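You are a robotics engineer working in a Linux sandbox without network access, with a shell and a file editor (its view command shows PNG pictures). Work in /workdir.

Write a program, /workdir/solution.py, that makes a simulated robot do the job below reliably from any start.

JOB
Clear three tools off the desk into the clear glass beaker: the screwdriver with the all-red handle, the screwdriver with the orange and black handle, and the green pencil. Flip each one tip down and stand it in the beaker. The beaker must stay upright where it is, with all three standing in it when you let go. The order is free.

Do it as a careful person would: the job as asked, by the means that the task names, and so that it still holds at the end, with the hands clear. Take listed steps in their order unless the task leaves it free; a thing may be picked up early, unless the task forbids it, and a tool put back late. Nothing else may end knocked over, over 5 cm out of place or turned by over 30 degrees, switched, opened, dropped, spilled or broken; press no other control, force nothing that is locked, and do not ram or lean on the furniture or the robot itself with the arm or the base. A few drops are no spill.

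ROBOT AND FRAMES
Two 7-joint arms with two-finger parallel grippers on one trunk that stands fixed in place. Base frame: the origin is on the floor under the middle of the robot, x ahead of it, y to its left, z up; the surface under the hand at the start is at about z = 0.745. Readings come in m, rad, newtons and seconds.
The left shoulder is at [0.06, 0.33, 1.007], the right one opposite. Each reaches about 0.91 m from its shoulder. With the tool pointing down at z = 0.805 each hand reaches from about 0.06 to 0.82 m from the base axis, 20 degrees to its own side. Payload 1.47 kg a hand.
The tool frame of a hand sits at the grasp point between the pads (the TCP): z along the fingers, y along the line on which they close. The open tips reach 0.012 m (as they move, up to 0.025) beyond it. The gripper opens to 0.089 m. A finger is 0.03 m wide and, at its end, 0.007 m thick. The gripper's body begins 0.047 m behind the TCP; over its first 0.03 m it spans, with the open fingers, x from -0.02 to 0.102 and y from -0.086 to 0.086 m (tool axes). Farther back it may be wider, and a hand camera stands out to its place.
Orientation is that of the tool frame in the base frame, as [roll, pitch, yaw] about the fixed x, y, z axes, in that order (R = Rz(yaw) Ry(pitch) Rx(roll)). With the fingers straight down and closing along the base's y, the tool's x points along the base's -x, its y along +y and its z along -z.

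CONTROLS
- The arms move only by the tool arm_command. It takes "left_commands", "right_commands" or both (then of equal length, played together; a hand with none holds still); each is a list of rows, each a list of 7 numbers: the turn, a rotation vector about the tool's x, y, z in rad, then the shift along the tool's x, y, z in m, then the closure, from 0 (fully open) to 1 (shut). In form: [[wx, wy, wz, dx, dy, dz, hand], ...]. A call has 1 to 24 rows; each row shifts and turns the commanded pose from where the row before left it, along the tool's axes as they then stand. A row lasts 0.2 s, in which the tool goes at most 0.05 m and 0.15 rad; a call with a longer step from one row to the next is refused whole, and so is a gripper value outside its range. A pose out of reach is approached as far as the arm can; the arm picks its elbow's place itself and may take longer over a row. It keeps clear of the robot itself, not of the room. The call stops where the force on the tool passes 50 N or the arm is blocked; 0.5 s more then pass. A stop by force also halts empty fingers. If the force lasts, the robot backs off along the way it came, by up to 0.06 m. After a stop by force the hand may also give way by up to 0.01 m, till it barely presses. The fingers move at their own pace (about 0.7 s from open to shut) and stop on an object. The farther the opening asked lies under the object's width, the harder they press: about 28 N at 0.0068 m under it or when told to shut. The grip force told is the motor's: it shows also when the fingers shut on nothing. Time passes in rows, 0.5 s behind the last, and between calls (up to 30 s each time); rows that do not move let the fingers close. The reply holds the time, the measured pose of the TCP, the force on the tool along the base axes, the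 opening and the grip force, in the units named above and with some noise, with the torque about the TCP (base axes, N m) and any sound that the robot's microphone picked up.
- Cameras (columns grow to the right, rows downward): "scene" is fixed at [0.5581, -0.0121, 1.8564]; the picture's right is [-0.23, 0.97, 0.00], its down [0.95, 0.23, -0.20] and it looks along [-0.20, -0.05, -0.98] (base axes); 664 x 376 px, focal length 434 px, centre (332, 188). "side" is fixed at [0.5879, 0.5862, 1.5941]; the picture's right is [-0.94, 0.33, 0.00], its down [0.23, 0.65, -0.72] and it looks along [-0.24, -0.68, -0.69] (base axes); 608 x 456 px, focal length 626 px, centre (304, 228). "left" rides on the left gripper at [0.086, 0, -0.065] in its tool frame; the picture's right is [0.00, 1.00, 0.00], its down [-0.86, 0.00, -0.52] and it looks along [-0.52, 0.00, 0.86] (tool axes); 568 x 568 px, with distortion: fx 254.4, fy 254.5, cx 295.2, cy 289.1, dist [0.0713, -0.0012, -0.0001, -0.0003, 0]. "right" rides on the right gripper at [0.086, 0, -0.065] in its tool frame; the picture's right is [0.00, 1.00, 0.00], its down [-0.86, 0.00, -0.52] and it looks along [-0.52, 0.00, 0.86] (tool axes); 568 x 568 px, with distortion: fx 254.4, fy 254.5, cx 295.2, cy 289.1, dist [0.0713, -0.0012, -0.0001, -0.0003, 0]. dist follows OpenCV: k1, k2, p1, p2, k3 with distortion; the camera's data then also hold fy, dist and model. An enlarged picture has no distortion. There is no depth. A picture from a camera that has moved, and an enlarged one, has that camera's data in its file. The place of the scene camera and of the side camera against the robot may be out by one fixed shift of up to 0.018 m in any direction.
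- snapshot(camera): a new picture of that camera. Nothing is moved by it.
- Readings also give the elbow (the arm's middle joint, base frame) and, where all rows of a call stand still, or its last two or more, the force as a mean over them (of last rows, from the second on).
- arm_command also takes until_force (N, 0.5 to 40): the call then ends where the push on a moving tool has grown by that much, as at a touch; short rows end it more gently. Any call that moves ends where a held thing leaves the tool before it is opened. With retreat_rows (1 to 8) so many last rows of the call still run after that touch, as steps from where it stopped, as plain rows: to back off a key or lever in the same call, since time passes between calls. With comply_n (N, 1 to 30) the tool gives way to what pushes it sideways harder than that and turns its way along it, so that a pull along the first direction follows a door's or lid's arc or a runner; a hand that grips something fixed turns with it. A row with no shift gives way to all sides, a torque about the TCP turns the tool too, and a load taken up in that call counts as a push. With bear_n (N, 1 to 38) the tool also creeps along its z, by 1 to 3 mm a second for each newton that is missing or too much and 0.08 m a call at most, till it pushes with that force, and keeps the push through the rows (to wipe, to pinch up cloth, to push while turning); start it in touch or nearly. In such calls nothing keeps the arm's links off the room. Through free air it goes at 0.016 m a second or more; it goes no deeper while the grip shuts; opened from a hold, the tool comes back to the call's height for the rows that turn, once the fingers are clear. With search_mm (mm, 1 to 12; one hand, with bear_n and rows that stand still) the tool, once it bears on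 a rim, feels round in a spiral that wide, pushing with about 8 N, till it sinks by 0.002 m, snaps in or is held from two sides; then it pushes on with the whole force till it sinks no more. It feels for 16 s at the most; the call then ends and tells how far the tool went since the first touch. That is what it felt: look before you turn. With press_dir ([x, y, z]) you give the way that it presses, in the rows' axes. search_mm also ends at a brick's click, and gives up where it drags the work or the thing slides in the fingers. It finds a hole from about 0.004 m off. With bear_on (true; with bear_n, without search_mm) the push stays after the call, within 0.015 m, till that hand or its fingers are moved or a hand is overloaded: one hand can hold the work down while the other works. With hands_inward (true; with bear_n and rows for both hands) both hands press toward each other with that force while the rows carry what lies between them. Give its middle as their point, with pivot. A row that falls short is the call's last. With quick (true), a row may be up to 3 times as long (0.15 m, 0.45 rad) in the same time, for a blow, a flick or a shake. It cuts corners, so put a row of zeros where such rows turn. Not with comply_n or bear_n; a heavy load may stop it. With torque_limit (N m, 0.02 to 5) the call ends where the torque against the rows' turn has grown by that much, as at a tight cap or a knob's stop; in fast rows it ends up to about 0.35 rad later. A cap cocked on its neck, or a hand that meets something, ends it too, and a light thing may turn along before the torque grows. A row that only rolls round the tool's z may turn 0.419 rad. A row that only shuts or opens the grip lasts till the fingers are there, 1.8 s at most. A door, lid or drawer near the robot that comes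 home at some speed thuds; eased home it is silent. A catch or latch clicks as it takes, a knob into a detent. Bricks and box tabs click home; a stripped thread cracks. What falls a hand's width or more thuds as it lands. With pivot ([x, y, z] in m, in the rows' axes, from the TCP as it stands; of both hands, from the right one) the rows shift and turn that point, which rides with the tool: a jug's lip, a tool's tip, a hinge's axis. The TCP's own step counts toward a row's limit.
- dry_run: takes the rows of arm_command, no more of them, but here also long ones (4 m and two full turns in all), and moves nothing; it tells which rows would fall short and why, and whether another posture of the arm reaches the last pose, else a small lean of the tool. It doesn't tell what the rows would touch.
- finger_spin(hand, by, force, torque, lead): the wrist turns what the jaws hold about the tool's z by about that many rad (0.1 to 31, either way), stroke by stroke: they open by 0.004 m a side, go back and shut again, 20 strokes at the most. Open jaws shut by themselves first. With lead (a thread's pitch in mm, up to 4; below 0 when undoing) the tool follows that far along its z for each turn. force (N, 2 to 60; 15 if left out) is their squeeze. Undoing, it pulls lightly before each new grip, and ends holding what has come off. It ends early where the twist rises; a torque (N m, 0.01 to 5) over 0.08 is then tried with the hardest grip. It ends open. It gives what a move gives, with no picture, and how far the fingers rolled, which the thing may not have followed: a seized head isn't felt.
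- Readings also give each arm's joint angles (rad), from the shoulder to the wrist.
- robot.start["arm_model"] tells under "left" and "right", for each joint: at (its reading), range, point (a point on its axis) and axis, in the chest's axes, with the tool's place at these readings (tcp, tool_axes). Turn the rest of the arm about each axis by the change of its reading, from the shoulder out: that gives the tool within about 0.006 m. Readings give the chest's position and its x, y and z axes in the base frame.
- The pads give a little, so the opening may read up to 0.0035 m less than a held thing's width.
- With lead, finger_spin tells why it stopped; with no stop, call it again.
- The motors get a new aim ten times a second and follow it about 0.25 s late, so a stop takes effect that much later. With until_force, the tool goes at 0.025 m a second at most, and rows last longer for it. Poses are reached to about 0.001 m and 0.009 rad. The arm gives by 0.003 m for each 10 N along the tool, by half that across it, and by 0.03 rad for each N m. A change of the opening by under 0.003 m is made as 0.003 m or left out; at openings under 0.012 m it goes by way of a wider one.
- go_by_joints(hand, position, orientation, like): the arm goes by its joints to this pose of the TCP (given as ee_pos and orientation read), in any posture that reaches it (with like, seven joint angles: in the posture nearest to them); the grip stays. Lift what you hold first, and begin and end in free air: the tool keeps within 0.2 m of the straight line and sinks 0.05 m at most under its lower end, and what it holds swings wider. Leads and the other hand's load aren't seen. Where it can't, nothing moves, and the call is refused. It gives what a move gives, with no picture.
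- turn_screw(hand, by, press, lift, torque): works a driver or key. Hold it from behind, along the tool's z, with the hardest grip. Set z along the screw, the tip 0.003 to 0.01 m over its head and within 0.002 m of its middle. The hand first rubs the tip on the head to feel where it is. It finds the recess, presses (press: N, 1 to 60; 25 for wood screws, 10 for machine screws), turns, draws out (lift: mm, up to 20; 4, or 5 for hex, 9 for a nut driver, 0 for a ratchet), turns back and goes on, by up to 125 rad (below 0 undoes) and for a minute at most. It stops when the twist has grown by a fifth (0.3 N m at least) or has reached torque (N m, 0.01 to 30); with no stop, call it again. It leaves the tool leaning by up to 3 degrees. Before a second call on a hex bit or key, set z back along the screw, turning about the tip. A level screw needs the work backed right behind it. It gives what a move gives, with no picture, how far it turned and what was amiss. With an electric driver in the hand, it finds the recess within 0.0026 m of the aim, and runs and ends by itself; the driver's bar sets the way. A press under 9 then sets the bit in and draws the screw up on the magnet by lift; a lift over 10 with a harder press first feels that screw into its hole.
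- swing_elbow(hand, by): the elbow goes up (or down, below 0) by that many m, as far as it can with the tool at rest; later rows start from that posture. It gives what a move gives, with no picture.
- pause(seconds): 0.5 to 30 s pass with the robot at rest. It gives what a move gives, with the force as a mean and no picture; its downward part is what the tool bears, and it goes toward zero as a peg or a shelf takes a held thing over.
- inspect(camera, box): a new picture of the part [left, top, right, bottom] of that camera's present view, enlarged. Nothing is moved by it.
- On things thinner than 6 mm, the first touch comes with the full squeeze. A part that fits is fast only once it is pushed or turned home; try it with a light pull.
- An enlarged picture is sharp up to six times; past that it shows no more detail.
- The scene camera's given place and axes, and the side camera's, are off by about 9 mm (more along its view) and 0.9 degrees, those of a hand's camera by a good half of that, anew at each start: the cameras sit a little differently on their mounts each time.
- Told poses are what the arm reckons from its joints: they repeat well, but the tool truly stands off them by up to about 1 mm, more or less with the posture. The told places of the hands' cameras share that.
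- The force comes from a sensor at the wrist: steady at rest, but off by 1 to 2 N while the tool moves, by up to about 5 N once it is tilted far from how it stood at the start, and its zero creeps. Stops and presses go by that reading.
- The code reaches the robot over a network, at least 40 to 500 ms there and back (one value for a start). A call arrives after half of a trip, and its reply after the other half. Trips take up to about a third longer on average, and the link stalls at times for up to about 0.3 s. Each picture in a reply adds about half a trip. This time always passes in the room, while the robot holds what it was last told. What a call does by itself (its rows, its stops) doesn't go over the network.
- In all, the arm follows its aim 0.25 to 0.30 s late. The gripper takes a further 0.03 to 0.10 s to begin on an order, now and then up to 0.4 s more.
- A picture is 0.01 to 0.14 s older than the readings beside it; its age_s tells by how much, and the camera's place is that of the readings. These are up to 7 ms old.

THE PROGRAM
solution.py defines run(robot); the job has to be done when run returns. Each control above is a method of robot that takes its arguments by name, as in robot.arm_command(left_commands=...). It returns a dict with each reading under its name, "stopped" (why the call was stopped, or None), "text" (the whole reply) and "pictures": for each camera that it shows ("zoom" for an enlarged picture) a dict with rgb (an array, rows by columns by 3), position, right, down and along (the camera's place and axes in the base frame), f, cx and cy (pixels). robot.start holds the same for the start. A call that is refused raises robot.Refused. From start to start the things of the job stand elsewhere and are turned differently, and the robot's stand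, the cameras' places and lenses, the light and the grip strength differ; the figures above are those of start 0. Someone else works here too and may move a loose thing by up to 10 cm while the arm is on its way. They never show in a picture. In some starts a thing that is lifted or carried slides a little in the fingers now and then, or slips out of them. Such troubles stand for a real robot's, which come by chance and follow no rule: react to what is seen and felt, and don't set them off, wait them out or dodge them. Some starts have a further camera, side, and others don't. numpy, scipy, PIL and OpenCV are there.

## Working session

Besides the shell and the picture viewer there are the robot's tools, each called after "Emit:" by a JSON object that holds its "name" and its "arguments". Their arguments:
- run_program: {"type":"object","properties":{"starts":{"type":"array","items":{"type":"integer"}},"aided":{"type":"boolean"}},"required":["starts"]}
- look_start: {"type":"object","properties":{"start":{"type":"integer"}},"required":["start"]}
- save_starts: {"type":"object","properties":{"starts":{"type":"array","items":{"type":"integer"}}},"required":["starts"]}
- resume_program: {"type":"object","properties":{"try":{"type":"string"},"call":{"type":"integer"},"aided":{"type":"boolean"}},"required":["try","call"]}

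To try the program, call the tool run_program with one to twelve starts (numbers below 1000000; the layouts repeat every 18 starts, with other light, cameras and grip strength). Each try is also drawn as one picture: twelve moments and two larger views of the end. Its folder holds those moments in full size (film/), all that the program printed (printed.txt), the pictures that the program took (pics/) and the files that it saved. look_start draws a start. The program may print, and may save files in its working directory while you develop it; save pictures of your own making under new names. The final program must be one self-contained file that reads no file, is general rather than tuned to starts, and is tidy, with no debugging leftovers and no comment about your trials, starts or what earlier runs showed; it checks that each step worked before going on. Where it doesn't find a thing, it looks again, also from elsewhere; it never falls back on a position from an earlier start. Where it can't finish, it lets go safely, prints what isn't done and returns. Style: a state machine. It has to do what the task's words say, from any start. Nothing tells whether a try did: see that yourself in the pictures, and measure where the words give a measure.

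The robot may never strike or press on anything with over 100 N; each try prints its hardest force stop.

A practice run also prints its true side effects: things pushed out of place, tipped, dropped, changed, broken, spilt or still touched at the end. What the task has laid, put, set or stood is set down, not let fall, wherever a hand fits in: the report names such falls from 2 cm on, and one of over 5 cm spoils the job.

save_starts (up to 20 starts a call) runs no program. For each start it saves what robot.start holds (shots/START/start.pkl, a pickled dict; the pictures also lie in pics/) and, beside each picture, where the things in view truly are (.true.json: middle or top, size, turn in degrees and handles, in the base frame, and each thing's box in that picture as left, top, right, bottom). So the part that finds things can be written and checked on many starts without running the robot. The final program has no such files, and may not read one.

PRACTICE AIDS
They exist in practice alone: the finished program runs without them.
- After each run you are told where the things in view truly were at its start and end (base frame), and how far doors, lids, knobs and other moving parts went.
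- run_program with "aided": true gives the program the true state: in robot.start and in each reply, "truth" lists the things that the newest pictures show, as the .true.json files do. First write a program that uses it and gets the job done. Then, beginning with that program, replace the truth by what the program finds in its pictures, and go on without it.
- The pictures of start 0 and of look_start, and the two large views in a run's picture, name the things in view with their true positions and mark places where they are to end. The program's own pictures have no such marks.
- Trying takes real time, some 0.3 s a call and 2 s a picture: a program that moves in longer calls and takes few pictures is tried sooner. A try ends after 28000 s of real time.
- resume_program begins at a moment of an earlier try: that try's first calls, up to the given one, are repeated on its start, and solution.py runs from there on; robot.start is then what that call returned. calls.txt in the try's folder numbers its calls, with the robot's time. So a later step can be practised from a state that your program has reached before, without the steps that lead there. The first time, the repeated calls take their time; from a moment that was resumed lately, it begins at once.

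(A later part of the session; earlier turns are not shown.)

```bash
cd /workdir && cat src/f_room.py src/g_rig.py src/h_planner.py
```

```text
# ------------------------------------------------------------------ what stands in the way

BENCH_X = 0.46          # the desk is bare up to here; beyond, it is crowded
CLUTTER_Z = 0.935       # nothing on it is taller
TRAVEL_Z = 0.975        # on long moves the arms and their loads stay above this
POLE = np.array([-0.1, 0.0])


class Clutter:
    """An upper bound of what stands on the crowded part of the desk: all that no picture has shown to be free."""
    STEP = 0.005
    LOW = np.array([0.36, -0.75, DESK_Z + 0.005])
    SHAPE = np.array([140, 300, 64])

    def __init__(self):
        self.levels = int((CLUTTER_Z - self.LOW[2]) / self.STEP) + 1
        cells = np.indices((*self.SHAPE[:2], self.levels), np.float32)
        self.cells = (self.LOW + self.STEP * np.moveaxis(cells, 0, -1)).astype(np.float32)
        self.taken = self.cells[..., 0] > BENCH_X
        self.measure()

    def carve(self, pictures, rods):
        """Frees all that lies on a line of sight to bare wood, and the places of the tools lying there."""
        for picture in pictures:
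            self.taken &= picture.sample(picture.wood(), self.cells) < 0.9
        for rod in rods:
            balls = rod.balls(0.004)
            footprint = Balls(self.cells[:, :, :1] * [1, 1, 0], np.zeros(1))
            self.taken[footprint.gap_to(Balls(balls.centres * [1, 1, 0], balls.radii)) < 0.007, :12] = False
        self.measure()

    def measure(self):
        pieces = ndimage.label(self.taken, np.ones((3, 3, 3)))[0]
        real = np.bincount(pieces.ravel()) > 400
        real[pieces[..., 0]] = True
        solid = np.zeros(self.SHAPE, bool)
        solid[..., :self.levels] = np.logical_or.accumulate((self.taken & real[pieces])[..., ::-1], 2)[..., ::-1]
        self.distance = (self.STEP * ndimage.distance_transform_edt(~solid)).astype(np.float32)

    def gap(self, balls):
        cells = np.moveaxis((balls.centres - self.LOW) / self.STEP, -1, 0)
        distance = ndimage.map_coordinates(self.distance, cells, order=1, mode="nearest")
        return (distance - balls.radii).min(-1)


class Room:
    """All that is known to stand on the desk."""

    def __init__(self):
        self.clutter = Clutter()
        self.beaker = None
        self.lying, self.standing = {}, {}

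    def tools(self, without=None):
        rods = [*self.lying.values(), *self.standing.values()]
        return sum((rod.balls() for rod in rods if rod.kind is not without), NO_BALLS)

    def glass_gap(self, balls):
        if self.beaker is None:
            return np.ones(balls.centres.shape[:-2])
        out = np.linalg.norm(balls.centres[..., :2] - self.beaker[:2], axis=-1)
        beside = np.maximum(np.maximum(out - BEAKER_RADIUS, BEAKER_INSIDE - out), 0)
        return (np.hypot(beside, np.maximum(balls.centres[..., 2] - RIM_Z, 0)) - balls.radii).min(-1)

    def gap(self, balls, without=None):
        """How far each placement of the spheres keeps from all that stands on the desk."""
        return np.minimum.reduce([self.clutter.gap(balls), self.glass_gap(balls), balls.gap_to(self.tools(without))])


def lowest(balls):
    return (balls.centres[..., 2] - balls.radii).min(-1)


# ------------------------------------------------------------------ driving the robot

def other(hand):
    return HANDS[1 - HANDS.index(hand)]


def side_of(hand):
    return 1 if hand == "left" else -1


class Rig:
    """The robot's controls and its latest readings."""

    def __init__(self, robot):
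        self.robot, self.reading = robot, robot.start
        self.arms = {hand: Arm(robot.start, hand) for hand in HANDS}
        self.lenses = {hand: Lens() for hand in HANDS}
        self.asked_gap = {hand: self.gap(hand) for hand in HANDS}
        self.load = dict.fromkeys(HANDS)    # the tool in each hand, in the tool frame

    def pose(self, hand):
        return Pose(np.array(self.reading[f"{hand}_ee_pos"]),
                    Rotation.from_euler("xyz", self.reading[f"{hand}_orientation"]).as_matrix())

    def joints(self, hand):
        return np.array(self.reading[f"{hand}_joint angles"])

    def gap(self, hand):
        return self.reading[f"{hand}_finger_gap"]

    def grips(self, hand, kind):
        """Whether the shut fingers stand as far apart as the tool is thick."""
        return self.asked_gap[hand] == 0 and 0.55 * kind.width < self.gap(hand) < kind.width + 0.005

    def shape(self, hand):
        """The hand and its load in the tool frame."""
        return hand_balls(self.gap(hand)) + (self.load[hand].balls() if self.load[hand] else NO_BALLS)

    def body(self, hand):
        links = self.arms[hand].links(self.joints(hand)[None])[1]
        return (hand_balls(self.gap(hand)).at(self.pose(hand)) + Balls(links.centres[0], links.radii)
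                + self.arms[hand].column())

    def look(self, hand):
        data = self.robot.snapshot(camera=hand)["pictures"][hand]
        return Picture(data, self.lenses[hand], self.body(other(hand)), in_view(self.gap(hand)).at(self.pose(hand)))

    def rows(self, hand, poses, shift, angle):
        closure = float(np.clip(1 - self.asked_gap[hand] / FULL_GAP, 0, 1))
        at, rows = self.pose(hand), []
        for goal in poses:
            for pose in at.steps_to(goal, shift, angle):
                rows.append([*rotvec(at.R.T @ pose.R).tolist(), *(at.R.T @ (pose.p - at.p)).tolist(), closure])
                at = pose
        return rows

    def glide(self, hand, poses, shift=0.02, angle=0.08, touch=None):
        """Moves the hand in straight lines through the poses. Tells why it stopped short, if it did."""
        rows = self.rows(hand, poses, shift, angle)
        guard = {"until_force": touch} if touch else {}
        for i in range(0, len(rows), 24):
            self.reading = self.robot.arm_command(**{f"{hand}_commands": rows[i:i + 24]}, **guard)
            if self.reading["stopped"]:
                return self.reading["stopped"]
        return None

    def move(self, hand, poses, shift=0.02, touch=None):
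        """As glide, but the hand has to get there."""
        stopped = self.glide(hand, poses, shift, touch=touch)
        if stopped or np.linalg.norm(self.pose(hand).p - poses[-1].p) > 0.008:
            raise Trouble(f"the {hand} hand did not get through ({stopped or 'it fell short'})")

    def set_gap(self, hand, gap):
        if gap != self.asked_gap[hand]:
            self.asked_gap[hand] = gap
            self.glide(hand, [self.pose(hand)])

    def swing(self, hand, joints):
        """Goes by the joints to the given angles."""
        pose = self.arms[hand].pose(joints)
        with warnings.catch_warnings():
            warnings.simplefilter("ignore")
            orientation = Rotation.from_matrix(pose.R).as_euler("xyz")
        self.reading = self.robot.go_by_joints(hand=hand, position=pose.p.tolist(), orientation=orientation.tolist(),
                                               like=joints.tolist())
        if self.reading["stopped"]:
            raise Trouble(f"the {hand} arm was stopped on its way ({self.reading['stopped']})")

    def wait(self, seconds):
        self.reading = self.robot.pause(seconds=seconds)


# ------------------------------------------------------------------ planning

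RIM_SLACK = 0.003       # a tool is let go this far short of leaning on the rim
RELEASE_PLAY = 0.012    # and the fingers open by this much
LEAN_TOWARDS = {PENCIL: 0.0, RED_DRIVER: -2.0, ORANGE_DRIVER: 2.0}


def shortfall(gap, wanted):
    """0 where the gap is as wide as wanted, 1 where it has shrunk to nothing."""
    return np.maximum(1 - gap / wanted, 0) ** 2


def densely(poses, shift=0.015):
    return [poses[0]] + [pose for a, b in zip(poses, poses[1:]) for pose in a.steps_to(b, shift, 0.08)]


def camera_pose(eye, target, top):
    """The hand's pose that puts its camera at the eye, looking at the target."""
    R = frame(target - eye, np.cross(target - eye, top)) @ CAMERA_AXES_IN_HAND.T
    return Pose(eye - R @ CAMERA_IN_HAND, R)


@dataclass
class Grasp:
    """A way to take a lying tool: fingers tilted towards its tip, so that the hand is above it once it hangs."""
    tilt: float
    roll: float
    place: float
    opening: float
    camera: int = 1     # 1 with the camera on the side of the tool's tip, -1 on the other

    def depth(self, rod):
        """How far past the tool's axis the fingers get before they would touch the desk."""
        floor = DESK_Z + rod.kind.width / 20 + (self.opening / 2 + 0.007) * abs(np.sin(self.roll))
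        return (DESK_Z + rod.kind.rest[0] - floor) / np.cos(self.roll)

    def pose(self, rod, back=0.0):
        """The hand's pose with the finger tips just clear of the desk, or so far back from there."""
        level = unit(rod.axis * [1, 1, 0])
        down = -UP * np.cos(self.roll) + np.cross(level, UP) * np.sin(self.roll)
        R = frame(down * np.cos(self.tilt) - level * np.sin(self.tilt), -self.camera * level)
        centre = (rod.tip + self.place * rod.axis) * [1, 1, 0] + (DESK_Z + rod.kind.rest[0]) * UP
        tips = centre + (self.depth(rod) - 0.015 * abs(np.sin(self.tilt)) - back) * down
        return Pose(tips - finger_reach(max(rod.kind.width, 0.018)) * R[:, 2], R)

    def hover(self, rod):
        back = self.pose(rod, 0.13)
        return back.shifted(UP * (TRAVEL_Z + 0.04 - back.p[2]))

    def path(self, rod):
        return [self.hover(rod), self.pose(rod, 0.13), self.pose(rod)]


@dataclass
class Insertion:
    """The hand's poses on the way into the beaker and out again."""
    ready: Pose
    entry: Pose
    seated: Pose
    back: Pose
    clear: Pose

    def __getitem__(self, index):
        return Insertion(*(pose[index] for pose in self.poses()))

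    def poses(self):
        return [self.ready, self.entry, self.seated, self.back, self.clear]


def insertions(choice, held, beaker):
    """Hand poses for rows of: way of the lean, tip's place behind and beside the centre, spin, entry's offset."""
    azimuth, behind, beside, spin, offset = choice.T
    out, across, depth = heading(azimuth), heading(azimuth + np.pi / 2), RIM_Z - FLOOR_Z
    tip = beaker - behind[:, None] * out + beside[:, None] * across
    lean = np.zeros(len(choice))
    for _ in range(3):
        ring = BEAKER_INSIDE - RIM_SLACK - held.kind.radius(depth / np.cos(lean) + 0.003) / np.cos(lean)
        lean = np.arctan((behind + np.sqrt(np.maximum(ring ** 2 - beside ** 2, 0))) / depth)
    axis = heading(azimuth, lean)
    R = frame(axis, heading(spin)) @ frame(held.axis, np.array([0.0, 1.0, 0.0])).T
    entry = beaker + offset[:, None] * out + beside[:, None] * across + (depth + 0.015) * UP
    ready = entry + axis * (TRAVEL_Z + 0.012 - entry[:, 2:]) / axis[:, 2:]
    seated = Pose(tip - R @ held.tip, R)
    back = seated.shifted(-0.07 * R[:, :, 2])
    clear = back.shifted(np.maximum(TRAVEL_Z + 0.012 - lowest(hand_balls(FULL_GAP).at(back)), 0)[:, None] * UP)
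    return Insertion(Pose(ready - R @ held.tip, R), Pose(entry - R @ held.tip, R), seated, back, clear)


def swept(balls, start, end, count):
    """The spheres at so many places between two stacks of poses of like orientation."""
    return Balls(balls.at(start).centres + np.linspace(0, 1, count)[:, None, None, None] * (end.p - start.p)[:, None],
                 balls.radii)


class Planner:
    """Finds poses, postures and ways that keep clear of the room and of the robot itself."""

    def __init__(self, rig, room):
        self.rig, self.room = rig, room

    # ---- postures and long moves

    def self_gap(self, hand, joints, shape, neighbour):
        """For rows of joint angles: the arm's spheres, and their distance from the rest of the robot.

        Of the distance from the other arm and from the pole, a part is held back as a margin.
        """
        arm = self.rig.arms[hand]
        tool, links = arm.links(joints)
        head = shape.at(tool)
        whole = head + links
        pole = (np.linalg.norm(whole.centres[..., :2] - POLE, axis=-1) - 0.045 - whole.radii).min(-1)
        upper = np.linalg.norm(head.centres[:, :, None] - links.centres[:, None, -5:], axis=-1)
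        upper = (upper - head.radii[:, None] - links.radii[-5:]).min((1, 2))
        column = (head + links[:WRIST_BALLS]).gap_to(arm.column())
        return whole, np.minimum.reduce([whole.gap_to(neighbour) - 0.025, pole - 0.015, upper, column])

    def travel_gap(self, hand, joints, shape, neighbour):
        """Above 0 where the arm is high enough and far enough from the rest of the robot for a long move."""
        whole, gap = self.self_gap(hand, joints, shape, neighbour)
        low = whole.centres[..., 2] - whole.radii
        low[:, len(shape.radii):] += 0.02
        low[:, -3:] = np.inf
        return np.minimum(gap - 0.012, low.min(-1) - TRAVEL_Z)

    def posture(self, hand, poses, shape, neighbour, origin=None):
        """Cost and joint angles of the best posture at the first pose from which the arm gets through the others."""
        arm = self.rig.arms[hand]
        joints = arm.postures(poses[0])
        if len(joints):
            joints = joints[self.travel_gap(hand, joints, shape, neighbour) > 0]
        if not len(joints):
            return np.inf, None
        origin = self.rig.joints(hand) if origin is None else origin
        cost = arm.awkwardness(joints) + 0.1 * np.abs(joints - origin).sum(1)
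        if len(poses) > 1:
            few = np.argsort(cost)[:48:2]
            joints, cost = joints[few], cost[few] / 2 + self.passage(hand, joints[few], poses, neighbour)
        return cost.min(), joints[np.argmin(cost)]

    def passage(self, hand, joints, poses, neighbour):
        """What it costs each posture to follow the poses in straight lines; infinite where it can't."""
        arm = self.rig.arms[hand]
        track, fine = arm.follow(joints, densely(poses, 0.025))
        flat = track.reshape(-1, 7)
        whole, gap = self.self_gap(hand, flat, hand_balls(0.04)[-3:], neighbour)
        gap = np.minimum.reduce([gap, self.room.gap(whole) - 0.008, self.room.gap(whole[3:]) - 0.025,
                                 lowest(whole) - DESK_Z - 0.03]).reshape(track.shape[:2]).min(1)
        cost = arm.awkwardness(flat).reshape(track.shape[:2]).max(1) / 2 + 3 * shortfall(gap, 0.03)
        return np.where(fine & (gap > 0.002), cost, np.inf)

    def route(self, hand, goal, detour):
        """Joint angles to pass on the way to the goal, with the joints turning evenly in between."""
        arm, start = self.rig.arms[hand], self.rig.joints(hand)
        shape, neighbour = self.rig.shape(hand), self.rig.body(other(hand))
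        allowed = min(0, *self.travel_gap(hand, np.array([start, goal]), shape, neighbour)) - 0.004

        def free(a, b):
            joints = np.linspace(a, b, int(np.abs(a - b).max() / 0.06) + 2)
            return self.travel_gap(hand, joints, shape, neighbour).min() > allowed

        def extended(tree, via):
            nearest = sorted(tree, key=lambda way: np.abs(way[-1] - via).sum())[:2]
            return next((way + [via] for way in nearest if free(way[-1], via)), None)

        if not detour and free(start, goal):
            return [goal]
        trees, found = ([[start]], [[goal]]), []
        for attempt in range(900):
            via = start + RANDOM.uniform(0.2, 0.8) * (goal - start) + RANDOM.normal(0, 0.1 + attempt / 900, 7)
            via = np.clip(via, arm.low + 0.25, arm.high - 0.25)
            if self.travel_gap(hand, via[None], shape, neighbour)[0] > 0:
                ways = [extended(tree, via) for tree in trees]
                if all(ways):
                    found.append(ways[0] + ways[1][-2::-1])
                else:
                    for tree, way in zip(trees, ways):
                        tree += [way] if way else []
            if len(found) > 5 or (found and attempt > 150):
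                break
        if not found:
            raise Trouble(f"there is no free way for the {hand} arm")
        return min(found, key=lambda way: np.linalg.norm(np.diff(way, axis=0), axis=1).sum())[1:]

    def legs(self, hand, start, end):
        """Cuts a move by the joints into parts in which the tool keeps near the straight line."""
        places = self.rig.arms[hand].forward(np.linspace(start, end, 13))[0].p
        stray = np.linalg.norm(places - np.linspace(places[0], places[-1], 13), axis=1).max()
        if stray < 0.12 and places[:, 2].min() > min(places[0, 2], places[-1, 2]) - 0.03:
            return [end]
        return self.legs(hand, start, (start + end) / 2) + self.legs(hand, (start + end) / 2, end)

    def escape(self, hand):
        """Poses that take the hand from wherever it is up to the height for long moves."""
        pose, shape, load = self.rig.pose(hand), self.rig.shape(hand), self.rig.load[hand]
        firsts = [0.0 * UP, -0.04 * pose.R[:, 2], -0.07 * pose.R[:, 2], 0.05 * (UP - pose.R[:, 2])]
        if load is not None and load.at(pose).axis[2] > 0.5:
            firsts += [0.12 * load.at(pose).axis, 0.06 * (load.at(pose).axis + UP)]
        options = []
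        for first in firsts:
            middle = pose.shifted(first)
            top = middle.shifted(UP * max(TRAVEL_Z + 0.012 - lowest(shape.at(middle)), 0))
            gaps = self.room.gap(shape.at(stacked(densely([pose, middle, top], 0.008))))
            follows = self.rig.arms[hand].follow(self.rig.joints(hand)[None], densely([pose, middle, top]))[1][0]
            cost = shortfall(gaps, 0.02).mean() + shortfall(gaps, 0.02).max() + np.linalg.norm(first)
            options.append((cost + 0.3 * (not follows), [middle, top]))
        return min(options, key=lambda option: option[0])[1]

    # ---- taking a tool

    def grasp_gap(self, grasp, rod):
        poses = stacked(densely(grasp.path(rod)[1:], 0.01))
        balls = hand_balls(grasp.opening).at(poses)
        return min(self.room.gap(balls, rod.kind).min(), lowest(balls[FINGER_BALLS:]).min() - DESK_Z + 0.01)

    def grasps(self, rod, anywhere=False):
        """Cost and grasp for all the ways that leave the hand room, best first.

        With anywhere, also those that only serve to move the tool to a better place.
        """
        kind = rod.kind
        tilts, places, cameras = [20, 15, 25, 30] if kind is PENCIL else [30, 25, 35, 20], np.linspace(*kind.grips, 3), [1]
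        rolls = [0] if kind is PENCIL else [0, 5, -5, 8, -8, 11, -11, 14, -14]
        if anywhere:
            tilts, rolls, cameras = [0, 15, -15, 30, -30], rolls[:5], [1, -1]
            places = np.arange(0.03 if kind is PENCIL else 0.115, kind.length - 0.015, 0.02)
        middle = 0.09 if anywhere and kind is PENCIL else np.mean(kind.grips)
        options = []
        for tilt, roll, place, play, camera in product(tilts, rolls, places, (0.024, 0.014, 0.009), cameras):
            grasp = Grasp(np.radians(tilt), np.radians(roll), place, kind.width + play, camera)
            gap = self.grasp_gap(grasp, rod)
            if gap > 0.002 and grasp.depth(rod) > 0.003:
                options.append((6 * shortfall(gap, 0.02) + 0.035 * abs(tilt - tilts[0]) + 0.012 * roll ** 2
                                + 15 * abs(place - middle) + 3 * shortfall(play, 0.024), grasp))
        return sorted(options, key=lambda option: option[0])

    def pick(self, hand, rod, grasps, neighbour):
        """Cost, grasp and hovering posture for this hand; the cost is infinite if it can't."""
        best, tried = (np.inf, None, None), set()
        for cost, grasp in grasps:
            attitude = grasp.tilt, np.sign(grasp.roll), grasp.camera, round(grasp.place / 0.04)
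            if cost < best[0] - 1 and attitude not in tried:
                tried.add(attitude)
                effort, joints = self.posture(hand, grasp.path(rod), hand_balls(grasp.opening), neighbour)
                best = min(best, (cost + effort, grasp, joints), key=lambda option: option[0])
        return best

    def lay_down(self, hand, pictures):
        """Hovering posture and hand pose to lay the load down on bare desk, well away from all else."""
        held, shape = self.rig.load[hand], self.rig.shape(hand)
        woods = [(picture, picture.wood()) for picture in pictures]
        options = []
        for x, y, yaw in RANDOM.uniform((0.24, -0.25, -np.pi), (0.48, 0.4, np.pi), (300, 3)):
            rod = lying(held.kind, np.array([x, y, 0]), yaw)
            ground = rod.points(np.linspace(-0.02, held.kind.length + 0.02, 9))[None] + 0.04 * heading(
                yaw + np.array([-1, 1]) * np.pi / 2)[:, None]
            if np.any([picture.sample(wood, ground) > 0.5 for picture, wood in woods], 0).all():
                R = frame(rod.axis, heading(yaw - np.pi / 2)) @ frame(held.axis, np.array([0.0, 1.0, 0.0])).T
                R = R if R[2, 2] < 0 else frame(rod.axis, heading(yaw + np.pi / 2)) @ frame(held.axis, np.eye(3)[1]).T
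                pose = Pose(rod.tip - R @ held.tip, R)
                options.append((5 * shortfall(self.room.gap(shape.at(pose)), 0.08), pose))
        best = np.inf, None, None
        for cost, pose in sorted(options, key=lambda option: option[0])[:25]:
            hover = pose.shifted(UP * (TRAVEL_Z + 0.012 - lowest(shape.at(pose))))
            effort, joints = self.posture(hand, [hover, pose], shape, self.rig.body(other(hand)))
            best = min(best, (cost + effort, joints, pose), key=lambda option: option[0])
        if not np.isfinite(best[0]):
            raise Trouble(f"there is no free place to lay the {held.kind.name} down")
        return best[1:]

    # ---- standing a tool in the beaker

    def insertion_costs(self, choice, held, steps):
        """Cost of each row of choices, judged at so many places along the way; infinite where it is too tight."""
        kind, room = held.kind, self.room
        way = insertions(choice, held, room.beaker)
        standing = sum((rod.balls(0.005) for rod in room.standing.values()), NO_BALLS)
        rod = swept(held.balls(0.005), way.seated, way.entry, 2 * steps - 1)
        glass, neighbours = room.glass_gap(rod).min(0), rod.gap_to(standing).min(0)
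        hand = hand_balls(kind.width + RELEASE_PLAY)
        around = np.minimum.reduce([room.gap(swept(hand, way.seated, end, steps), kind).min(0)
                                    for end in (way.entry, way.back)[:steps]])
        around = np.minimum(around, lowest(hand.at(way.seated)) - DESK_Z - 0.01)
        azimuth, behind, beside = choice.T[:3]
        later = len(KINDS) - 1 - len(room.standing)
        cost = (4 * shortfall(glass, RIM_SLACK) + 4 * shortfall(neighbours, 0.009) + 6 * shortfall(around, 0.022)
                + 1.5 * later * wrap(azimuth - LEAN_TOWARDS[kind]) ** 2
                + ((behind - 0.017) / 0.015) ** 2 + ((beside - 0.007) / 0.012) ** 2)
        return np.where((glass > 0.001) & (neighbours > 0.0) & (around > 0.003), cost, np.inf)

    def insertion(self, hand, held, origin, neighbour):
        """Cost, choice (see insertions) and posture at the ready pose; the cost is infinite if there is none."""
        choice = RANDOM.uniform((-np.pi, 0.002, -0.012, -np.pi, -0.008), (np.pi, 0.025, 0.012, np.pi, 0.016), (6000, 5))
        fingers = insertions(choice, held, self.room.beaker).seated.R[:, :, 2]
        choice = choice[(fingers[:, 1] * side_of(hand) < 0.3) & (fingers[:, 2] < 0.1)]
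        choice = choice[np.argsort(self.insertion_costs(choice, held, 1))[:400]]
        costs, ways = self.insertion_costs(choice, held, 6), insertions(choice, held, self.room.beaker)
        arm, shape = self.rig.arms[hand], hand_balls(held.kind.width) + held.balls()
        ease = np.full(len(choice), np.inf)
        for i in np.flatnonzero(np.isfinite(costs)):
            ease[i] = np.min(arm.awkwardness(arm.postures(ways.seated[i])), initial=np.inf)
        best = np.inf, None, None
        for rank, i in enumerate(np.argsort(costs + ease)[:40]):
            if np.isfinite(costs[i] + ease[i]) and (rank < 8 or not np.isfinite(best[0])):
                effort, joints = self.posture(hand, ways[i].poses(), shape, neighbour, origin)
                best = min(best, (costs[i] + effort, choice[i], joints), key=lambda option: option[0])
        return best

    def adjusted(self, hand, choice):
        """The best choice near the given one for things as they stand now, or None."""
        held = self.rig.load[hand]
        for spread in (1, 3):
            steps = RANDOM.standard_normal((400, 5)) * RANDOM.random((400, 1)) * spread
            steps[0] = 0
            trials = choice + steps * [0.12, 0.004, 0.004, 0.12, 0.005]
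            trials[:, 1:3] = np.clip(trials[:, 1:3], (0.002, -0.013), (0.025, 0.013))
            costs = self.insertion_costs(trials, held, 6) + 0.02 * (steps ** 2).sum(1)
            for i in np.argsort(costs)[:5]:
                if np.isfinite(costs[i]):
                    poses = [self.rig.pose(hand)] + insertions(trials[i:i + 1], held, self.room.beaker)[0].poses()[1:]
                    if np.isfinite(self.passage(hand, self.rig.joints(hand)[None], poses, self.rig.body(other(hand)))):
                        return trials[i]
        return None

    # ---- looking

    def station(self, hand, eye, target, tops):
        """The best posture for looking from the eye at the target, with one of the tops up in the picture."""
        shape, neighbour = self.rig.shape(hand), self.rig.body(other(hand))
        return min((self.posture(hand, [camera_pose(eye, target, top)], shape, neighbour) for top in tops),
                   key=lambda option: option[0])[1]

    def lookout(self, hand, way):
        """A posture from which this hand sees the rim and the other hand's load, out of that hand's way."""
        carrier, beaker = other(hand), self.room.beaker
        arm, held = self.rig.arms[carrier], self.rig.load[carrier]
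        track = arm.follow(self.rig.joints(carrier)[None], densely(way.poses(), 0.04))[0][0][::2]
        tools, links = arm.links(track)
        moving = hand_balls(0.05).at(tools) + links
        busy = (Balls(moving.centres.reshape(-1, 3), np.tile(moving.radii, len(track)))
                + held.balls().at(way.ready) + self.rig.body(carrier))
        standing, places = self.room.tools(), np.linspace(0, held.kind.length, 10)
        scenes = [(rim_points(beaker)[::2], standing + self.rig.shape(carrier).at(way.entry), 3.0),
                  (held.at(way.ready).points(places), hand_balls(held.kind.width).at(way.ready), 2.0),
                  (held.at(way.entry).points(places), standing + hand_balls(held.kind.width).at(way.entry), 2.0)]
        shape, own, options = self.rig.shape(hand), in_view(self.rig.gap(hand)), []
        for azimuth, lean, distance, spin in RANDOM.uniform((-np.pi, 0.35, 0.29, -np.pi), (np.pi, 0.85, 0.36, np.pi),
                                                            (500, 4)):
            eye = beaker + 0.1 * UP + distance * heading(azimuth, lean)
            pose = camera_pose(eye, beaker + 0.15 * UP, heading(spin))
            if lowest(shape.at(pose)) > TRAVEL_Z and shape.at(pose).gap_to(busy) > 0.05:
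                cost = lean + (1 - abs(heading(azimuth) @ way.entry.R[:, 1])) / 2
                for points, screens, weight in scenes:
                    local = (points - eye) @ pose.R @ CAMERA_AXES_IN_HAND
                    seen = (np.abs(local[:, :2]).max(1) < 0.95 * local[:, 2]) & ~hidden(eye, points, screens + own.at(pose))
                    cost += weight * (1 - seen.mean())
                options.append((cost, pose))
        best = np.inf, None
        for cost, pose in sorted(options, key=lambda option: option[0])[:90]:
            effort, joints = self.posture(hand, [pose], shape, busy)
            best = min(best, (cost + effort / 3, joints), key=lambda option: option[0])
        return best[1]
```

```bash
cd /workdir && cat src/i_job.py dev/debug.py dev/build.sh dev/common.py
```

```text
# ------------------------------------------------------------------ the job

# For the left hand, mirrored for the right: the camera's place, what it looks at, and what is up in its picture.
SURVEY_VIEWS = [((0.36, 0.30, 1.15), (0.34, 0.24, DESK_Z), (0, -1, 0)),
                ((0.50, 0.20, 1.15), (0.42, 0.20, DESK_Z), (1, 0, 0)),
                ((0.27, 0.08, 1.12), (0.38, 0.12, DESK_Z), (-1, -0.6, 0))]
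FURTHER_VIEWS = [((0.62, 0.25, 1.2), (0.64, 0.25, DESK_Z), (1, 0, 0)),
                 ((0.40, 0.00, 1.2), (0.36, 0.00, DESK_Z), (0, -1, 0)),
                 ((0.64, 0.05, 1.2), (0.66, 0.05, DESK_Z), (1, -0.5, 0)),
                 ((0.42, 0.48, 1.2), (0.36, 0.48, DESK_Z), (1, 0, 0))]
ANY_TOP = heading(np.arange(0, 2 * np.pi, np.pi / 6))
MOST_TRIES = 7          # for each tool
MOST_TROUBLES = 20


class Job:
    """The state machine. Each state does one step, checks it and returns the next state."""

    def __init__(self, robot):
        self.rig, self.room = Rig(robot), Room()
        self.planner = Planner(self.rig, self.room)
        self.refusal = robot.Refused
        self.calibrated = False
        self.pictures = []          # those of the latest survey
        self.studied = []           # places among the clutter that have been looked at from all sides
        self.tries = dict.fromkeys(KINDS, 0)
        self.troubles = 0
        self.hand = self.kind = self.grasp = self.hover = self.choice = None
        self.carries = 0            # how often the tool in hand has been taken to the beaker

    def run(self):
        state = self.survey
        while state is not None:
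            try:
                state = state()
            except (Trouble, self.refusal) as trouble:
                print(f"{state.__name__}: {trouble}")
                self.troubles += 1
                state = self.recover if self.troubles < MOST_TROUBLES else self.give_up
        self.report()

    # ---- states

    def survey(self):
        """Finds the beaker and the tools; where one is missing, looks from further places."""
        self.pictures = self.tour(SURVEY_VIEWS)
        if not self.calibrated:
            self.calibrated = calibrate(self.pictures, list(self.rig.lenses.values())) > 100
        if not self.take_stock():
            self.pictures += self.tour(FURTHER_VIEWS)
            self.take_stock()
        if self.room.beaker is None:
            return self.give_up
        self.room.clutter.carve(self.pictures, self.room.lying.values())
        return self.carry if self.holding() else self.choose

    def choose(self):
        """Picks the next tool, and the hand and grasp that get it into the beaker most easily."""
        waiting = [kind for kind in KINDS if kind in self.room.lying and self.tries[kind] < MOST_TRIES]
        if not waiting:
            return self.finish
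        self.kind = waiting[0]
        self.tries[self.kind] += 1
        self.study_surroundings()
        rod, options = self.room.lying[self.kind], []
        for anywhere in (False, True):
            grasps = self.planner.grasps(rod, anywhere)
            for hand in HANDS:
                neighbour = self.rig.arms[other(hand)].column()
                cost, grasp, joints = self.planner.pick(hand, rod, grasps, neighbour)
                if np.isfinite(cost):
                    held = rod.seen_from(grasp.pose(rod))
                    cost += 9 if anywhere else self.planner.insertion(hand, held, joints, neighbour)[0]
                    options.append((cost, hand, grasp, joints, anywhere))
            if any(option[0] < 10 for option in options):
                break
        if not any(np.isfinite(option[0]) for option in options):
            raise Trouble(f"neither hand has room to take the {self.kind.name}")
        _, self.hand, self.grasp, self.hover, anywhere = min(options, key=lambda option: option[0])
        self.carries = np.inf if anywhere else 0
        return self.reach

    def reach(self):
        """Brings the hand over the tool and makes sure that things are still where they were."""
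        self.park(other(self.hand))
        self.rig.set_gap(self.hand, self.grasp.opening)
        self.travel(self.hand, self.hover)
        picture, expected = self.rig.look(self.hand), self.room.lying[self.kind]
        rod = self.find_again(expected, [picture]) or search_lying(self.kind, [picture])
        if rod is None:
            raise Trouble(f"the {self.kind.name} is no longer where it was")
        self.room.lying[self.kind] = rod
        if self.beaker_moved([picture]):
            return self.survey
        return self.take if rod.distance_to(expected) < 0.012 else self.choose

    def take(self):
        """Goes down to the tool, looking again on the way, and shuts the fingers on it."""
        rig, hand, grasp, rod = self.rig, self.hand, self.grasp, self.room.lying[self.kind]
        rig.move(hand, [grasp.pose(rod, 0.13)])
        for back, shift in ((0.06, 0.005), (0.012, 0.005), (0.0, 0.002)):
            if self.planner.grasp_gap(grasp, rod) < 0:
                raise Trouble(f"there is too little room beside the {self.kind.name}")
            stopped = rig.glide(hand, [grasp.pose(rod, back)], shift, touch=4)
            if stopped and np.linalg.norm(rig.pose(hand).p - grasp.pose(rod).p) > 0.004:
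                raise Trouble(f"the hand met something on its way down to the {self.kind.name}")
            if back:
                expected, rod = rod, self.find_again(rod, [rig.look(hand)])
                if rod is None or rod.distance_to(expected) > 0.015:
                    raise Trouble(f"the {self.kind.name} has been moved")
                self.room.lying[self.kind] = rod
        if stopped:
            rig.glide(hand, [rig.pose(hand).shifted(0.001 * UP)])
        rig.set_gap(hand, 0)
        if not rig.grips(hand, self.kind):
            raise Trouble(f"the fingers did not shut on the {self.kind.name}")
        held = self.room.lying.pop(self.kind).seen_from(rig.pose(hand))
        rig.load[hand] = Rod(self.kind, held.tip * [1, 0, 1], unit(held.axis * [1, 0, 1]))
        return self.lift

    def lift(self):
        """Raises the tool along the way that the hand came, and sees how it sits in the fingers."""
        rig, hand = self.rig, self.hand
        rod = rig.load[hand].at(rig.pose(hand))
        rig.move(hand, [self.grasp.pose(rod, 0.02)], 0.004)
        rig.move(hand, [self.grasp.pose(rod, 0.13), self.grasp.hover(rod)], 0.015)
        self.see_load([rig.look(hand)])
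        return self.carry

    def carry(self):
        """Turns the tool tip down over the beaker, and brings the other hand's camera to watch."""
        rig, hand = self.rig, self.hand
        self.carries += 1
        if self.carries > 3:
            return self.set_aside
        self.park(other(hand))
        cost, self.choice, joints = self.planner.insertion(hand, rig.load[hand], rig.joints(hand), rig.body(other(hand)))
        if not np.isfinite(cost):
            return self.set_aside
        self.travel(hand, joints)
        return self.aim

    def aim(self):
        """Measures beaker and tool from both hands, and brings the tip just over the rim."""
        for _ in range(3):
            lookout = self.planner.lookout(other(self.hand), self.way())
            if lookout is not None:
                self.travel(other(self.hand), lookout)
            before = self.room.beaker
            if self.watch():
                break
        else:
            return self.survey
        if np.linalg.norm(self.room.beaker - before) > 0.02 or not self.adjust():
            return self.carry
        self.rig.move(self.hand, [self.way().entry.shifted(0.02 * UP)], 0.012)
        return self.insert

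    def insert(self):
        """Lowers the tool until its tip touches the beaker's floor."""
        rig, hand = self.rig, self.hand
        for share in (0.0, 0.45, 0.85):
            before = self.room.beaker
            if not self.watch() or np.linalg.norm(self.room.beaker - before) > 0.01 or not self.adjust():
                raise Trouble("the way into the beaker is not as it was")
            way = self.way()
            rig.move(hand, [way.entry.towards(way.seated, share)], 0.005, touch=3)
        touched = rig.glide(hand, [way.seated.shifted(0.004 * UP), way.seated.shifted(-0.01 * UP)], 0.002, touch=2)
        self.check_grip()
        if abs(rig.load[hand].at(rig.pose(hand)).tip[2] - FLOOR_Z) > 0.006:
            self.watch()
        if not touched or abs(rig.load[hand].at(rig.pose(hand)).tip[2] - FLOOR_Z) > 0.01:
            raise Trouble(f"the tip of the {self.kind.name} did not come to rest on the beaker's floor")
        return self.release

    def release(self):
        """Lets the tool lean on the rim and draws the fingers back from it."""
        rig, hand, pose = self.rig, self.hand, self.rig.pose(self.hand)
        rig.set_gap(hand, self.kind.width + RELEASE_PLAY)
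        self.room.standing[self.kind], rig.load[hand] = rig.load[hand].at(pose), None
        rig.move(hand, [pose.shifted(-0.04 * pose.R[:, 2])], 0.005)
        self.raise_hand(hand)
        return self.check

    def check(self):
        """Sees from both hands that all that has been put into the beaker stands in it."""
        self.rig.set_gap(self.hand, FULL_GAP)
        pictures = [self.rig.look(other(self.hand))]
        eye = self.room.beaker + [0, 0.17 * side_of(self.hand), 0.39]
        pictures += self.view(self.hand, eye, self.room.beaker + 0.1 * UP, ANY_TOP)
        self.beaker_moved(pictures)
        for kind, guess in self.room.standing.items():
            rod = self.find_standing(kind, pictures, guess)
            if rod is None:
                return self.survey
            self.room.standing[kind] = rod
        return self.choose

    def set_aside(self):
        """Lays the tool in hand down on a free place, to take it anew."""
        self.lay_down()
        rod = self.find_again(self.room.lying[self.kind], [self.rig.look(self.hand)])
        if rod is None:
            return self.survey
        self.room.lying[self.kind] = rod
        return self.choose

    def recover(self):
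        """Gets both hands up and clear after a step has failed, then takes stock again."""
        self.clear_hands()
        return self.carry if self.holding() else self.survey

    def give_up(self):
        """Puts down what is held and clears away, as far as that can be done."""
        for step in (self.clear_hands, self.lay_down, self.finish):
            try:
                step()
            except (Trouble, self.refusal) as trouble:
                print(f"giving up: {trouble}")

    def finish(self):
        for hand in HANDS:
            self.park(hand)

    def report(self):
        if self.room.beaker is None:
            print("Not done: the beaker was not found standing.")
        for kind in KINDS:
            if kind not in self.room.standing:
                print(f"Not done: the {kind.name} " + ("is not in the beaker." if kind in self.room.lying
                                                       else "was not seen in the beaker or on the desk."))
        if len(self.room.standing) == len(KINDS):
            print("All three tools stand tip down in the beaker.")

    # ---- moving

    def travel(self, hand, goal):
        for detour in (False, True, True):
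            try:
                for via in self.planner.route(hand, goal, detour):
                    for leg in self.planner.legs(hand, self.rig.joints(hand), via):
                        self.rig.swing(hand, leg)
                return
            except self.refusal:
                continue
        raise Trouble(f"the {hand} arm refuses the ways found for it")

    def park(self, hand):
        pose = Pose(np.array([0.27, 0.52 * side_of(hand), 1.1]), frame(-UP, np.array([0.0, -side_of(hand), 0.0])))
        if np.linalg.norm(self.rig.pose(hand).p - pose.p) > 0.03:
            joints = self.planner.posture(hand, [pose], self.rig.shape(hand), self.rig.body(other(hand)))[1]
            if joints is not None:
                self.travel(hand, joints)

    def raise_hand(self, hand):
        if lowest(self.rig.shape(hand).at(self.rig.pose(hand))) < TRAVEL_Z - 0.01:
            self.rig.glide(hand, self.planner.escape(hand), 0.012)

    def clear_hands(self):
        rig = self.rig
        for hand in HANDS:
            if rig.load[hand] and not rig.grips(hand, rig.load[hand].kind):
                print(f"The {rig.load[hand].kind.name} has slipped out of the fingers.")
                rig.load[hand] = None
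            elif not rig.load[hand] and rig.asked_gap[hand] == 0:
                rig.set_gap(hand, self.grasp.opening)
            self.raise_hand(hand)

    def lay_down(self):
        rig, hand = self.rig, self.hand
        if not self.holding():
            return
        self.park(other(hand))
        joints, pose = self.planner.lay_down(hand, self.pictures)
        self.travel(hand, joints)
        rig.move(hand, [pose.shifted(0.04 * UP)], 0.015)
        rig.glide(hand, [pose.shifted(0.01 * UP)], 0.005, touch=3) or rig.glide(hand, [pose.shifted(-0.006 * UP)],
                                                                               0.002, touch=3)
        rig.set_gap(hand, self.kind.width + 2 * RELEASE_PLAY)
        self.room.lying[self.kind], rig.load[hand] = rig.load[hand].at(rig.pose(hand)), None
        rig.move(hand, [rig.pose(hand).shifted(0.04 * UP)], 0.008)
        self.raise_hand(hand)

    def holding(self):
        return any(self.rig.load.values())

    def check_grip(self):
        if not self.rig.grips(self.hand, self.kind):
            raise Trouble(f"the {self.kind.name} is no longer held")

    def way(self):
        return insertions(self.choice[None], self.rig.load[self.hand], self.room.beaker)[0]

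    def adjust(self):
        choice = self.planner.adjusted(self.hand, self.choice)
        if choice is not None:
            self.choice = choice
        return choice is not None

    # ---- looking

    def view(self, hand, eye, target, tops):
        """The picture from that place as a list; empty if the hand can't get there."""
        joints = self.planner.station(hand, eye, target, tops)
        if joints is None:
            return []
        self.rig.set_gap(hand, FULL_GAP)
        self.travel(hand, joints)
        return [self.rig.look(hand)]

    def tour(self, views):
        pictures = []
        for hand in HANDS:
            if not self.rig.load[hand]:
                self.park(other(hand))
                for eye, target, top in np.array(views) * [1, side_of(hand), 1]:
                    pictures += self.view(hand, eye, target, [top])
        return pictures

    def take_stock(self):
        """Searches the survey's pictures for everything. Tells whether all was found."""
        room, guesses = self.room, self.room.standing
        room.beaker, room.lying, room.standing = search_beaker(self.pictures), {}, {}
        loose = [kind for kind in KINDS if not (self.holding() and kind is self.kind)]
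        for kind in loose:
            flat, upright = search_lying(kind, self.pictures), None
            if room.beaker is not None:
                upright = self.find_standing(kind, self.pictures, guesses.get(kind))
            if upright and not (flat and likeness(flat[None], self.pictures) > likeness(upright[None], self.pictures)):
                room.standing[kind] = upright
            elif flat:
                room.lying[kind] = flat
        return room.beaker is not None and len(room.lying) + len(room.standing) == len(loose)

    def study_surroundings(self):
        """Looks from several sides at a tool that lies among the clutter, to learn how much room there is."""
        rod = self.room.lying[self.kind]
        place = rod.grip()
        if (self.room.clutter.gap(Balls(place[None] + 0.1 * UP, np.zeros(1))) > 0.1
                or any(np.linalg.norm(place - known) < 0.03 for known in self.studied)):
            return
        hand = HANDS[int(place[1] < 0)]
        self.park(other(hand))
        pictures = []
        for offset in ((0.06, -0.07), (-0.08, -0.03), (0.0, 0.09), (0.03, 0.22)):
            pictures += self.view(hand, place + [*offset, 0.39], place, heading(np.radians([0, 30, -30])))
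        self.room.lying[self.kind] = self.find_again(rod, pictures) or search_lying(self.kind, pictures) or rod
        self.room.clutter.carve(pictures, self.room.lying.values())
        self.studied.append(place)

    def find_again(self, rod, pictures):
        """The lying tool's place if it is at or near the expected one, else None."""
        rod = fit_lying(rod, pictures, 0.003)
        return rod if quality(rod, pictures) > GOOD else None

    def find_standing(self, kind, pictures, guess):
        """The tool's place if two pictures agree that it stands in the beaker, else None."""
        rod = search_standing(kind, self.room.beaker, pictures, guess)
        marks = evidence(rod, pictures, self.room.tools(without=kind))[1]
        return rod if stands_in(rod, self.room.beaker) and (marks > 0.7 * GOOD).sum() >= 2 else None

    def beaker_moved(self, pictures):
        """Takes note if the pictures show the beaker's rim somewhere else."""
        room = self.room
        found = search_beaker(pictures, room.beaker[:2] - 0.17, room.beaker[:2] + 0.17)
        if (found is None or np.linalg.norm(found - room.beaker) < 0.008
                or beaker_quality(found, pictures) < 0.2 + beaker_quality(fit_beaker(room.beaker, pictures), pictures)):
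            return False
        print("The beaker has been moved.")
        room.standing = {kind: Rod(kind, rod.tip + found - room.beaker, rod.axis) for kind, rod in room.standing.items()}
        room.beaker = found
        return True

    def see_load(self, pictures):
        """Updates where the tool sits in the fingers. Tells whether the pictures show it."""
        self.check_grip()
        pose = self.rig.pose(self.hand)
        held = fit_held(self.rig.load[self.hand], pose, pictures)
        seen = quality(held.at(pose), pictures) > GOOD
        if seen:
            self.rig.load[self.hand] = held
        return seen

    def watch(self):
        """Looks from both hands at the beaker and at the tool in hand. Tells whether both were seen."""
        room, pictures = self.room, [self.rig.look(other(self.hand)), self.rig.look(self.hand)]
        seen = self.see_load(pictures)
        screens = room.tools() + self.rig.load[self.hand].at(self.rig.pose(self.hand)).balls()
        self.beaker_moved(pictures[:1])
        centre = fit_beaker(room.beaker, pictures)
        if beaker_quality(centre, pictures, screens) < 0.7 * GOOD:
            return False
        room.beaker = centre
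        return seen


def run(robot):
    Job(robot).run()


# ================= DEBUG (practice only)
import pickle, time
np.set_printoptions(precision=4,suppress=True,linewidth=190)
_TRUE={PENCIL:'pencil',RED_DRIVER:'insulated screwdriver',ORANGE_DRIVER:'cross screwdriver'}
_D={'T':{},'log':[],'job':None,'fresh':set()}
class _Spy:
    def __init__(s,robot):
        s.robot=robot;s.start=robot.start;s.Refused=robot.Refused;s.n=0;s.see(robot.start)
    def see(s,r):
        for t in r.get('truth',[]):
            o=_D['T'].get(t['name']);_D['T'][t['name']]=t
            if o and t['name'] not in _TRUE.values() and np.linalg.norm(np.array(o['centre'])-t['centre'])>0.0025 and 'corners' not in t and 'valve' not in t['name']:print('   !! moved',t['name'],o['centre'],t['centre'],t.get('tilt'))
    def __getattr__(s,name):
        f=getattr(s.robot,name)
        def g(**k):
            try:r=f(**k)
            except s.Refused as e:print('   !! refused',name,e);raise
            s.n+=1
            if name=='snapshot':s.see(r);_D['fresh']={t['name'] for t in r.get('truth',[])}
            if r.get('stopped'):
                h=k.get('hand') or ('left' if 'left_commands' in k else 'right');print('   call',s.n,'stopped:',r['stopped'][:90],r[h+'_contact_force'],r[h+'_finger_gap'])
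            ex=[l for l in r['text'].split('\n') if any(w in l.lower() for w in ('sound','thud','short','heard'))]
            if ex:print('   call',s.n,'text:',ex)
            return r
        return g
def _err(rod):
    t=_D['T'].get(_TRUE[rod.kind])
    if not t:return ''
    mid=rod.tip+rod.axis*rod.kind.length/2
    return f"{rod.kind.name[:3]} err {((mid-t['centre'])*1000).round(1)} lean {np.degrees(np.arccos(rod.axis[2])):.0f} az {np.degrees(np.arctan2(rod.axis[1],rod.axis[0])):.0f} (true tilt {t['tilt']} foot {t['foot_top_z'][0]})"
def _berr(j):
    t=_D['T'].get('glass beaker');b=j.room.beaker
    return '' if not t or b is None else f"beaker err {((b-t['centre'])[:2]*1000).round(1)}"
def _wrap(name):
    f=getattr(Job,name)
    def g(j,*a):
        t0=time.process_time();n0=j.rig.robot.n
        try:r=f(j,*a)
        finally:print(f"[{name}] calls {n0+1}-{j.rig.robot.n} t={j.rig.reading['time_s']:.0f} cpu={time.process_time()-t0:.1f}")
        if name=='survey':print('   ',j.room.beaker,_berr(j),[_err(r) or k.name for k,r in j.room.lying.items()],'standing',[_err(r) or k.name for k,r in j.room.standing.items()])
        if name=='choose' and r.__name__=='reach':print('   ',j.kind.name,j.hand,j.grasp,'gap %.4f'%j.planner.grasp_gap(j.grasp,j.room.lying[j.kind]),'carries',j.carries)
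        if name=='take':print('    gap',j.rig.gap(j.hand),'held',j.rig.load[j.hand].tip,j.rig.load[j.hand].axis)
        if name=='lift':print('    held',j.rig.load[j.hand].tip,j.rig.load[j.hand].axis,_err(j.rig.load[j.hand].at(j.rig.pose(j.hand))))
        if name=='insert':print('    choice',j.choice,'tip',j.rig.load[j.hand].at(j.rig.pose(j.hand)).tip-j.room.beaker,'cost',j.planner.insertion_costs(j.choice[None],j.rig.load[j.hand],6))
        if name=='check':print('   ',_berr(j),[_err(r) or (k.name[:3],r.tip-j.room.beaker,r.axis) for k,r in j.room.standing.items()])
        return r
    g.__name__=name;setattr(Job,name,g)
for _n in 'survey choose reach take lift carry aim insert release check set_aside recover give_up finish'.split():_wrap(_n)
_watch=Job.watch
def _w(j):
    ok=_watch(j);L=j.rig.load[j.hand];pics=[e[1] for e in _D['log'][-2:]];rod=L.at(j.rig.pose(j.hand))
    print('    watch',ok,L.tip,L.axis,_err(rod),_berr(j),'marks',evidence(rod,pics)[1].round(2),[round(beaker_quality(j.room.beaker,[p],j.room.tools()+rod.balls()),2) for p in pics])
    return ok
Job.watch=_w
_again=Job.find_again
def _a(j,rod,pics):
    r=_again(j,rod,pics);print('    again',r and _err(r),r and 'q %.2f d %.4f'%(quality(r,pics),r.distance_to(rod)));return r
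Job.find_again=_a
_look=Rig.look
def _l(rig,hand):
    p=_look(rig,hand);j=_D['job']
    _D['log'].append((rig.robot.n,p,hand,dict(_D['T']),set(_D['fresh']),{h:(rig.pose(h),rig.gap(h),rig.load[h],rig.joints(h)) for h in HANDS},j.room.beaker,dict(j.room.lying),dict(j.room.standing)))
    for e in _D['log'][:-3]:e[1].maps.clear() if not any(e[1] is q for q in j.pictures) and e is _D['log'][-4] and len(_D['log'])>8 else None
    return p
Rig.look=_l
def _plain(x):
    if isinstance(x,Rod):return ('rod',x.kind.name,x.tip,x.axis)
    if isinstance(x,Pose):return ('pose',x.p,x.R)
    if isinstance(x,Kind):return x.name
    if isinstance(x,Picture):return ('pic',x.lens.offset,x.lens.wood,x.body.centres,x.body.radii,x.own.centres,x.own.radii)
    if isinstance(x,dict):return {_plain(k):_plain(v) for k,v in x.items()}
    if isinstance(x,(list,tuple)):return [_plain(v) for v in x]
    return x
def run(robot):
    _D['T'].clear();_D['log'].clear()
    j=_D['job']=Job(_Spy(robot))
    try:j.run()
    finally:pickle.dump(_plain(_D['log']),open('log.pkl','wb'))
#!/bin/bash
cd /workdir
if [ "$1" = debug ]; then cat src/*.py dev/debug.py > solution.py; else cat src/*.py > solution.py; fi
python3 -c "import solution" && rm -rf __pycache__ && wc -l solution.py
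import pickle,time,glob,json,os,sys
for f in sorted(glob.glob('src/[a-h]_*.py')): exec(open(f).read())
np.set_printoptions(precision=4,suppress=True,linewidth=200)
NAMES={'pencil':'pencil','red screwdriver':'insulated screwdriver','orange screwdriver':'cross screwdriver'}
def survey_pics(path):
    L=pickle.load(open(path,'rb'));lens={h:Lens() for h in HANDS};out=[];T={}
    for note,cam,data,truth,hands in L:
        for t in truth:T.setdefault(t['name'],t)
        if cam in HANDS:
            p,R,g=hands[cam];hb=hand_balls(g);hb=hb[hb.centres[:,0]<0.04]
            pic=Picture(data,lens[cam],NO_BALLS,hb.at(Pose(p,R)));pic.cam=cam;pic.note=note;pic.truth={t['name']:t for t in truth};out.append(pic)
    return out,lens,T
def true_lying(t):
    L={'p':0.172,'i':0.19,'c':0.204}[t['name'][0]]
    u=heading(np.radians(t['yaw']-(90 if t['name'][0]=='i' else 0)))
    return np.array(t['centre'])+u*L/2,-u
def cal_pics(st):
    pics,lens,T=survey_pics(f'runs/006_start{st}/log.pkl');c=pickle.load(open('dev/cal.pkl','rb'))[st]
    for h in HANDS:lens[h].offset,lens[h].wood=c[h]
    return pics,lens,T
STARTS=(1,2,3,5,7,10,14,15,17)
TRUE={PENCIL:'pencil',RED_DRIVER:'insulated screwdriver',ORANGE_DRIVER:'cross screwdriver'}
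def true_rod(kind,t):
    tip,ax=true_lying(t);return Rod(kind,tip,ax)
```

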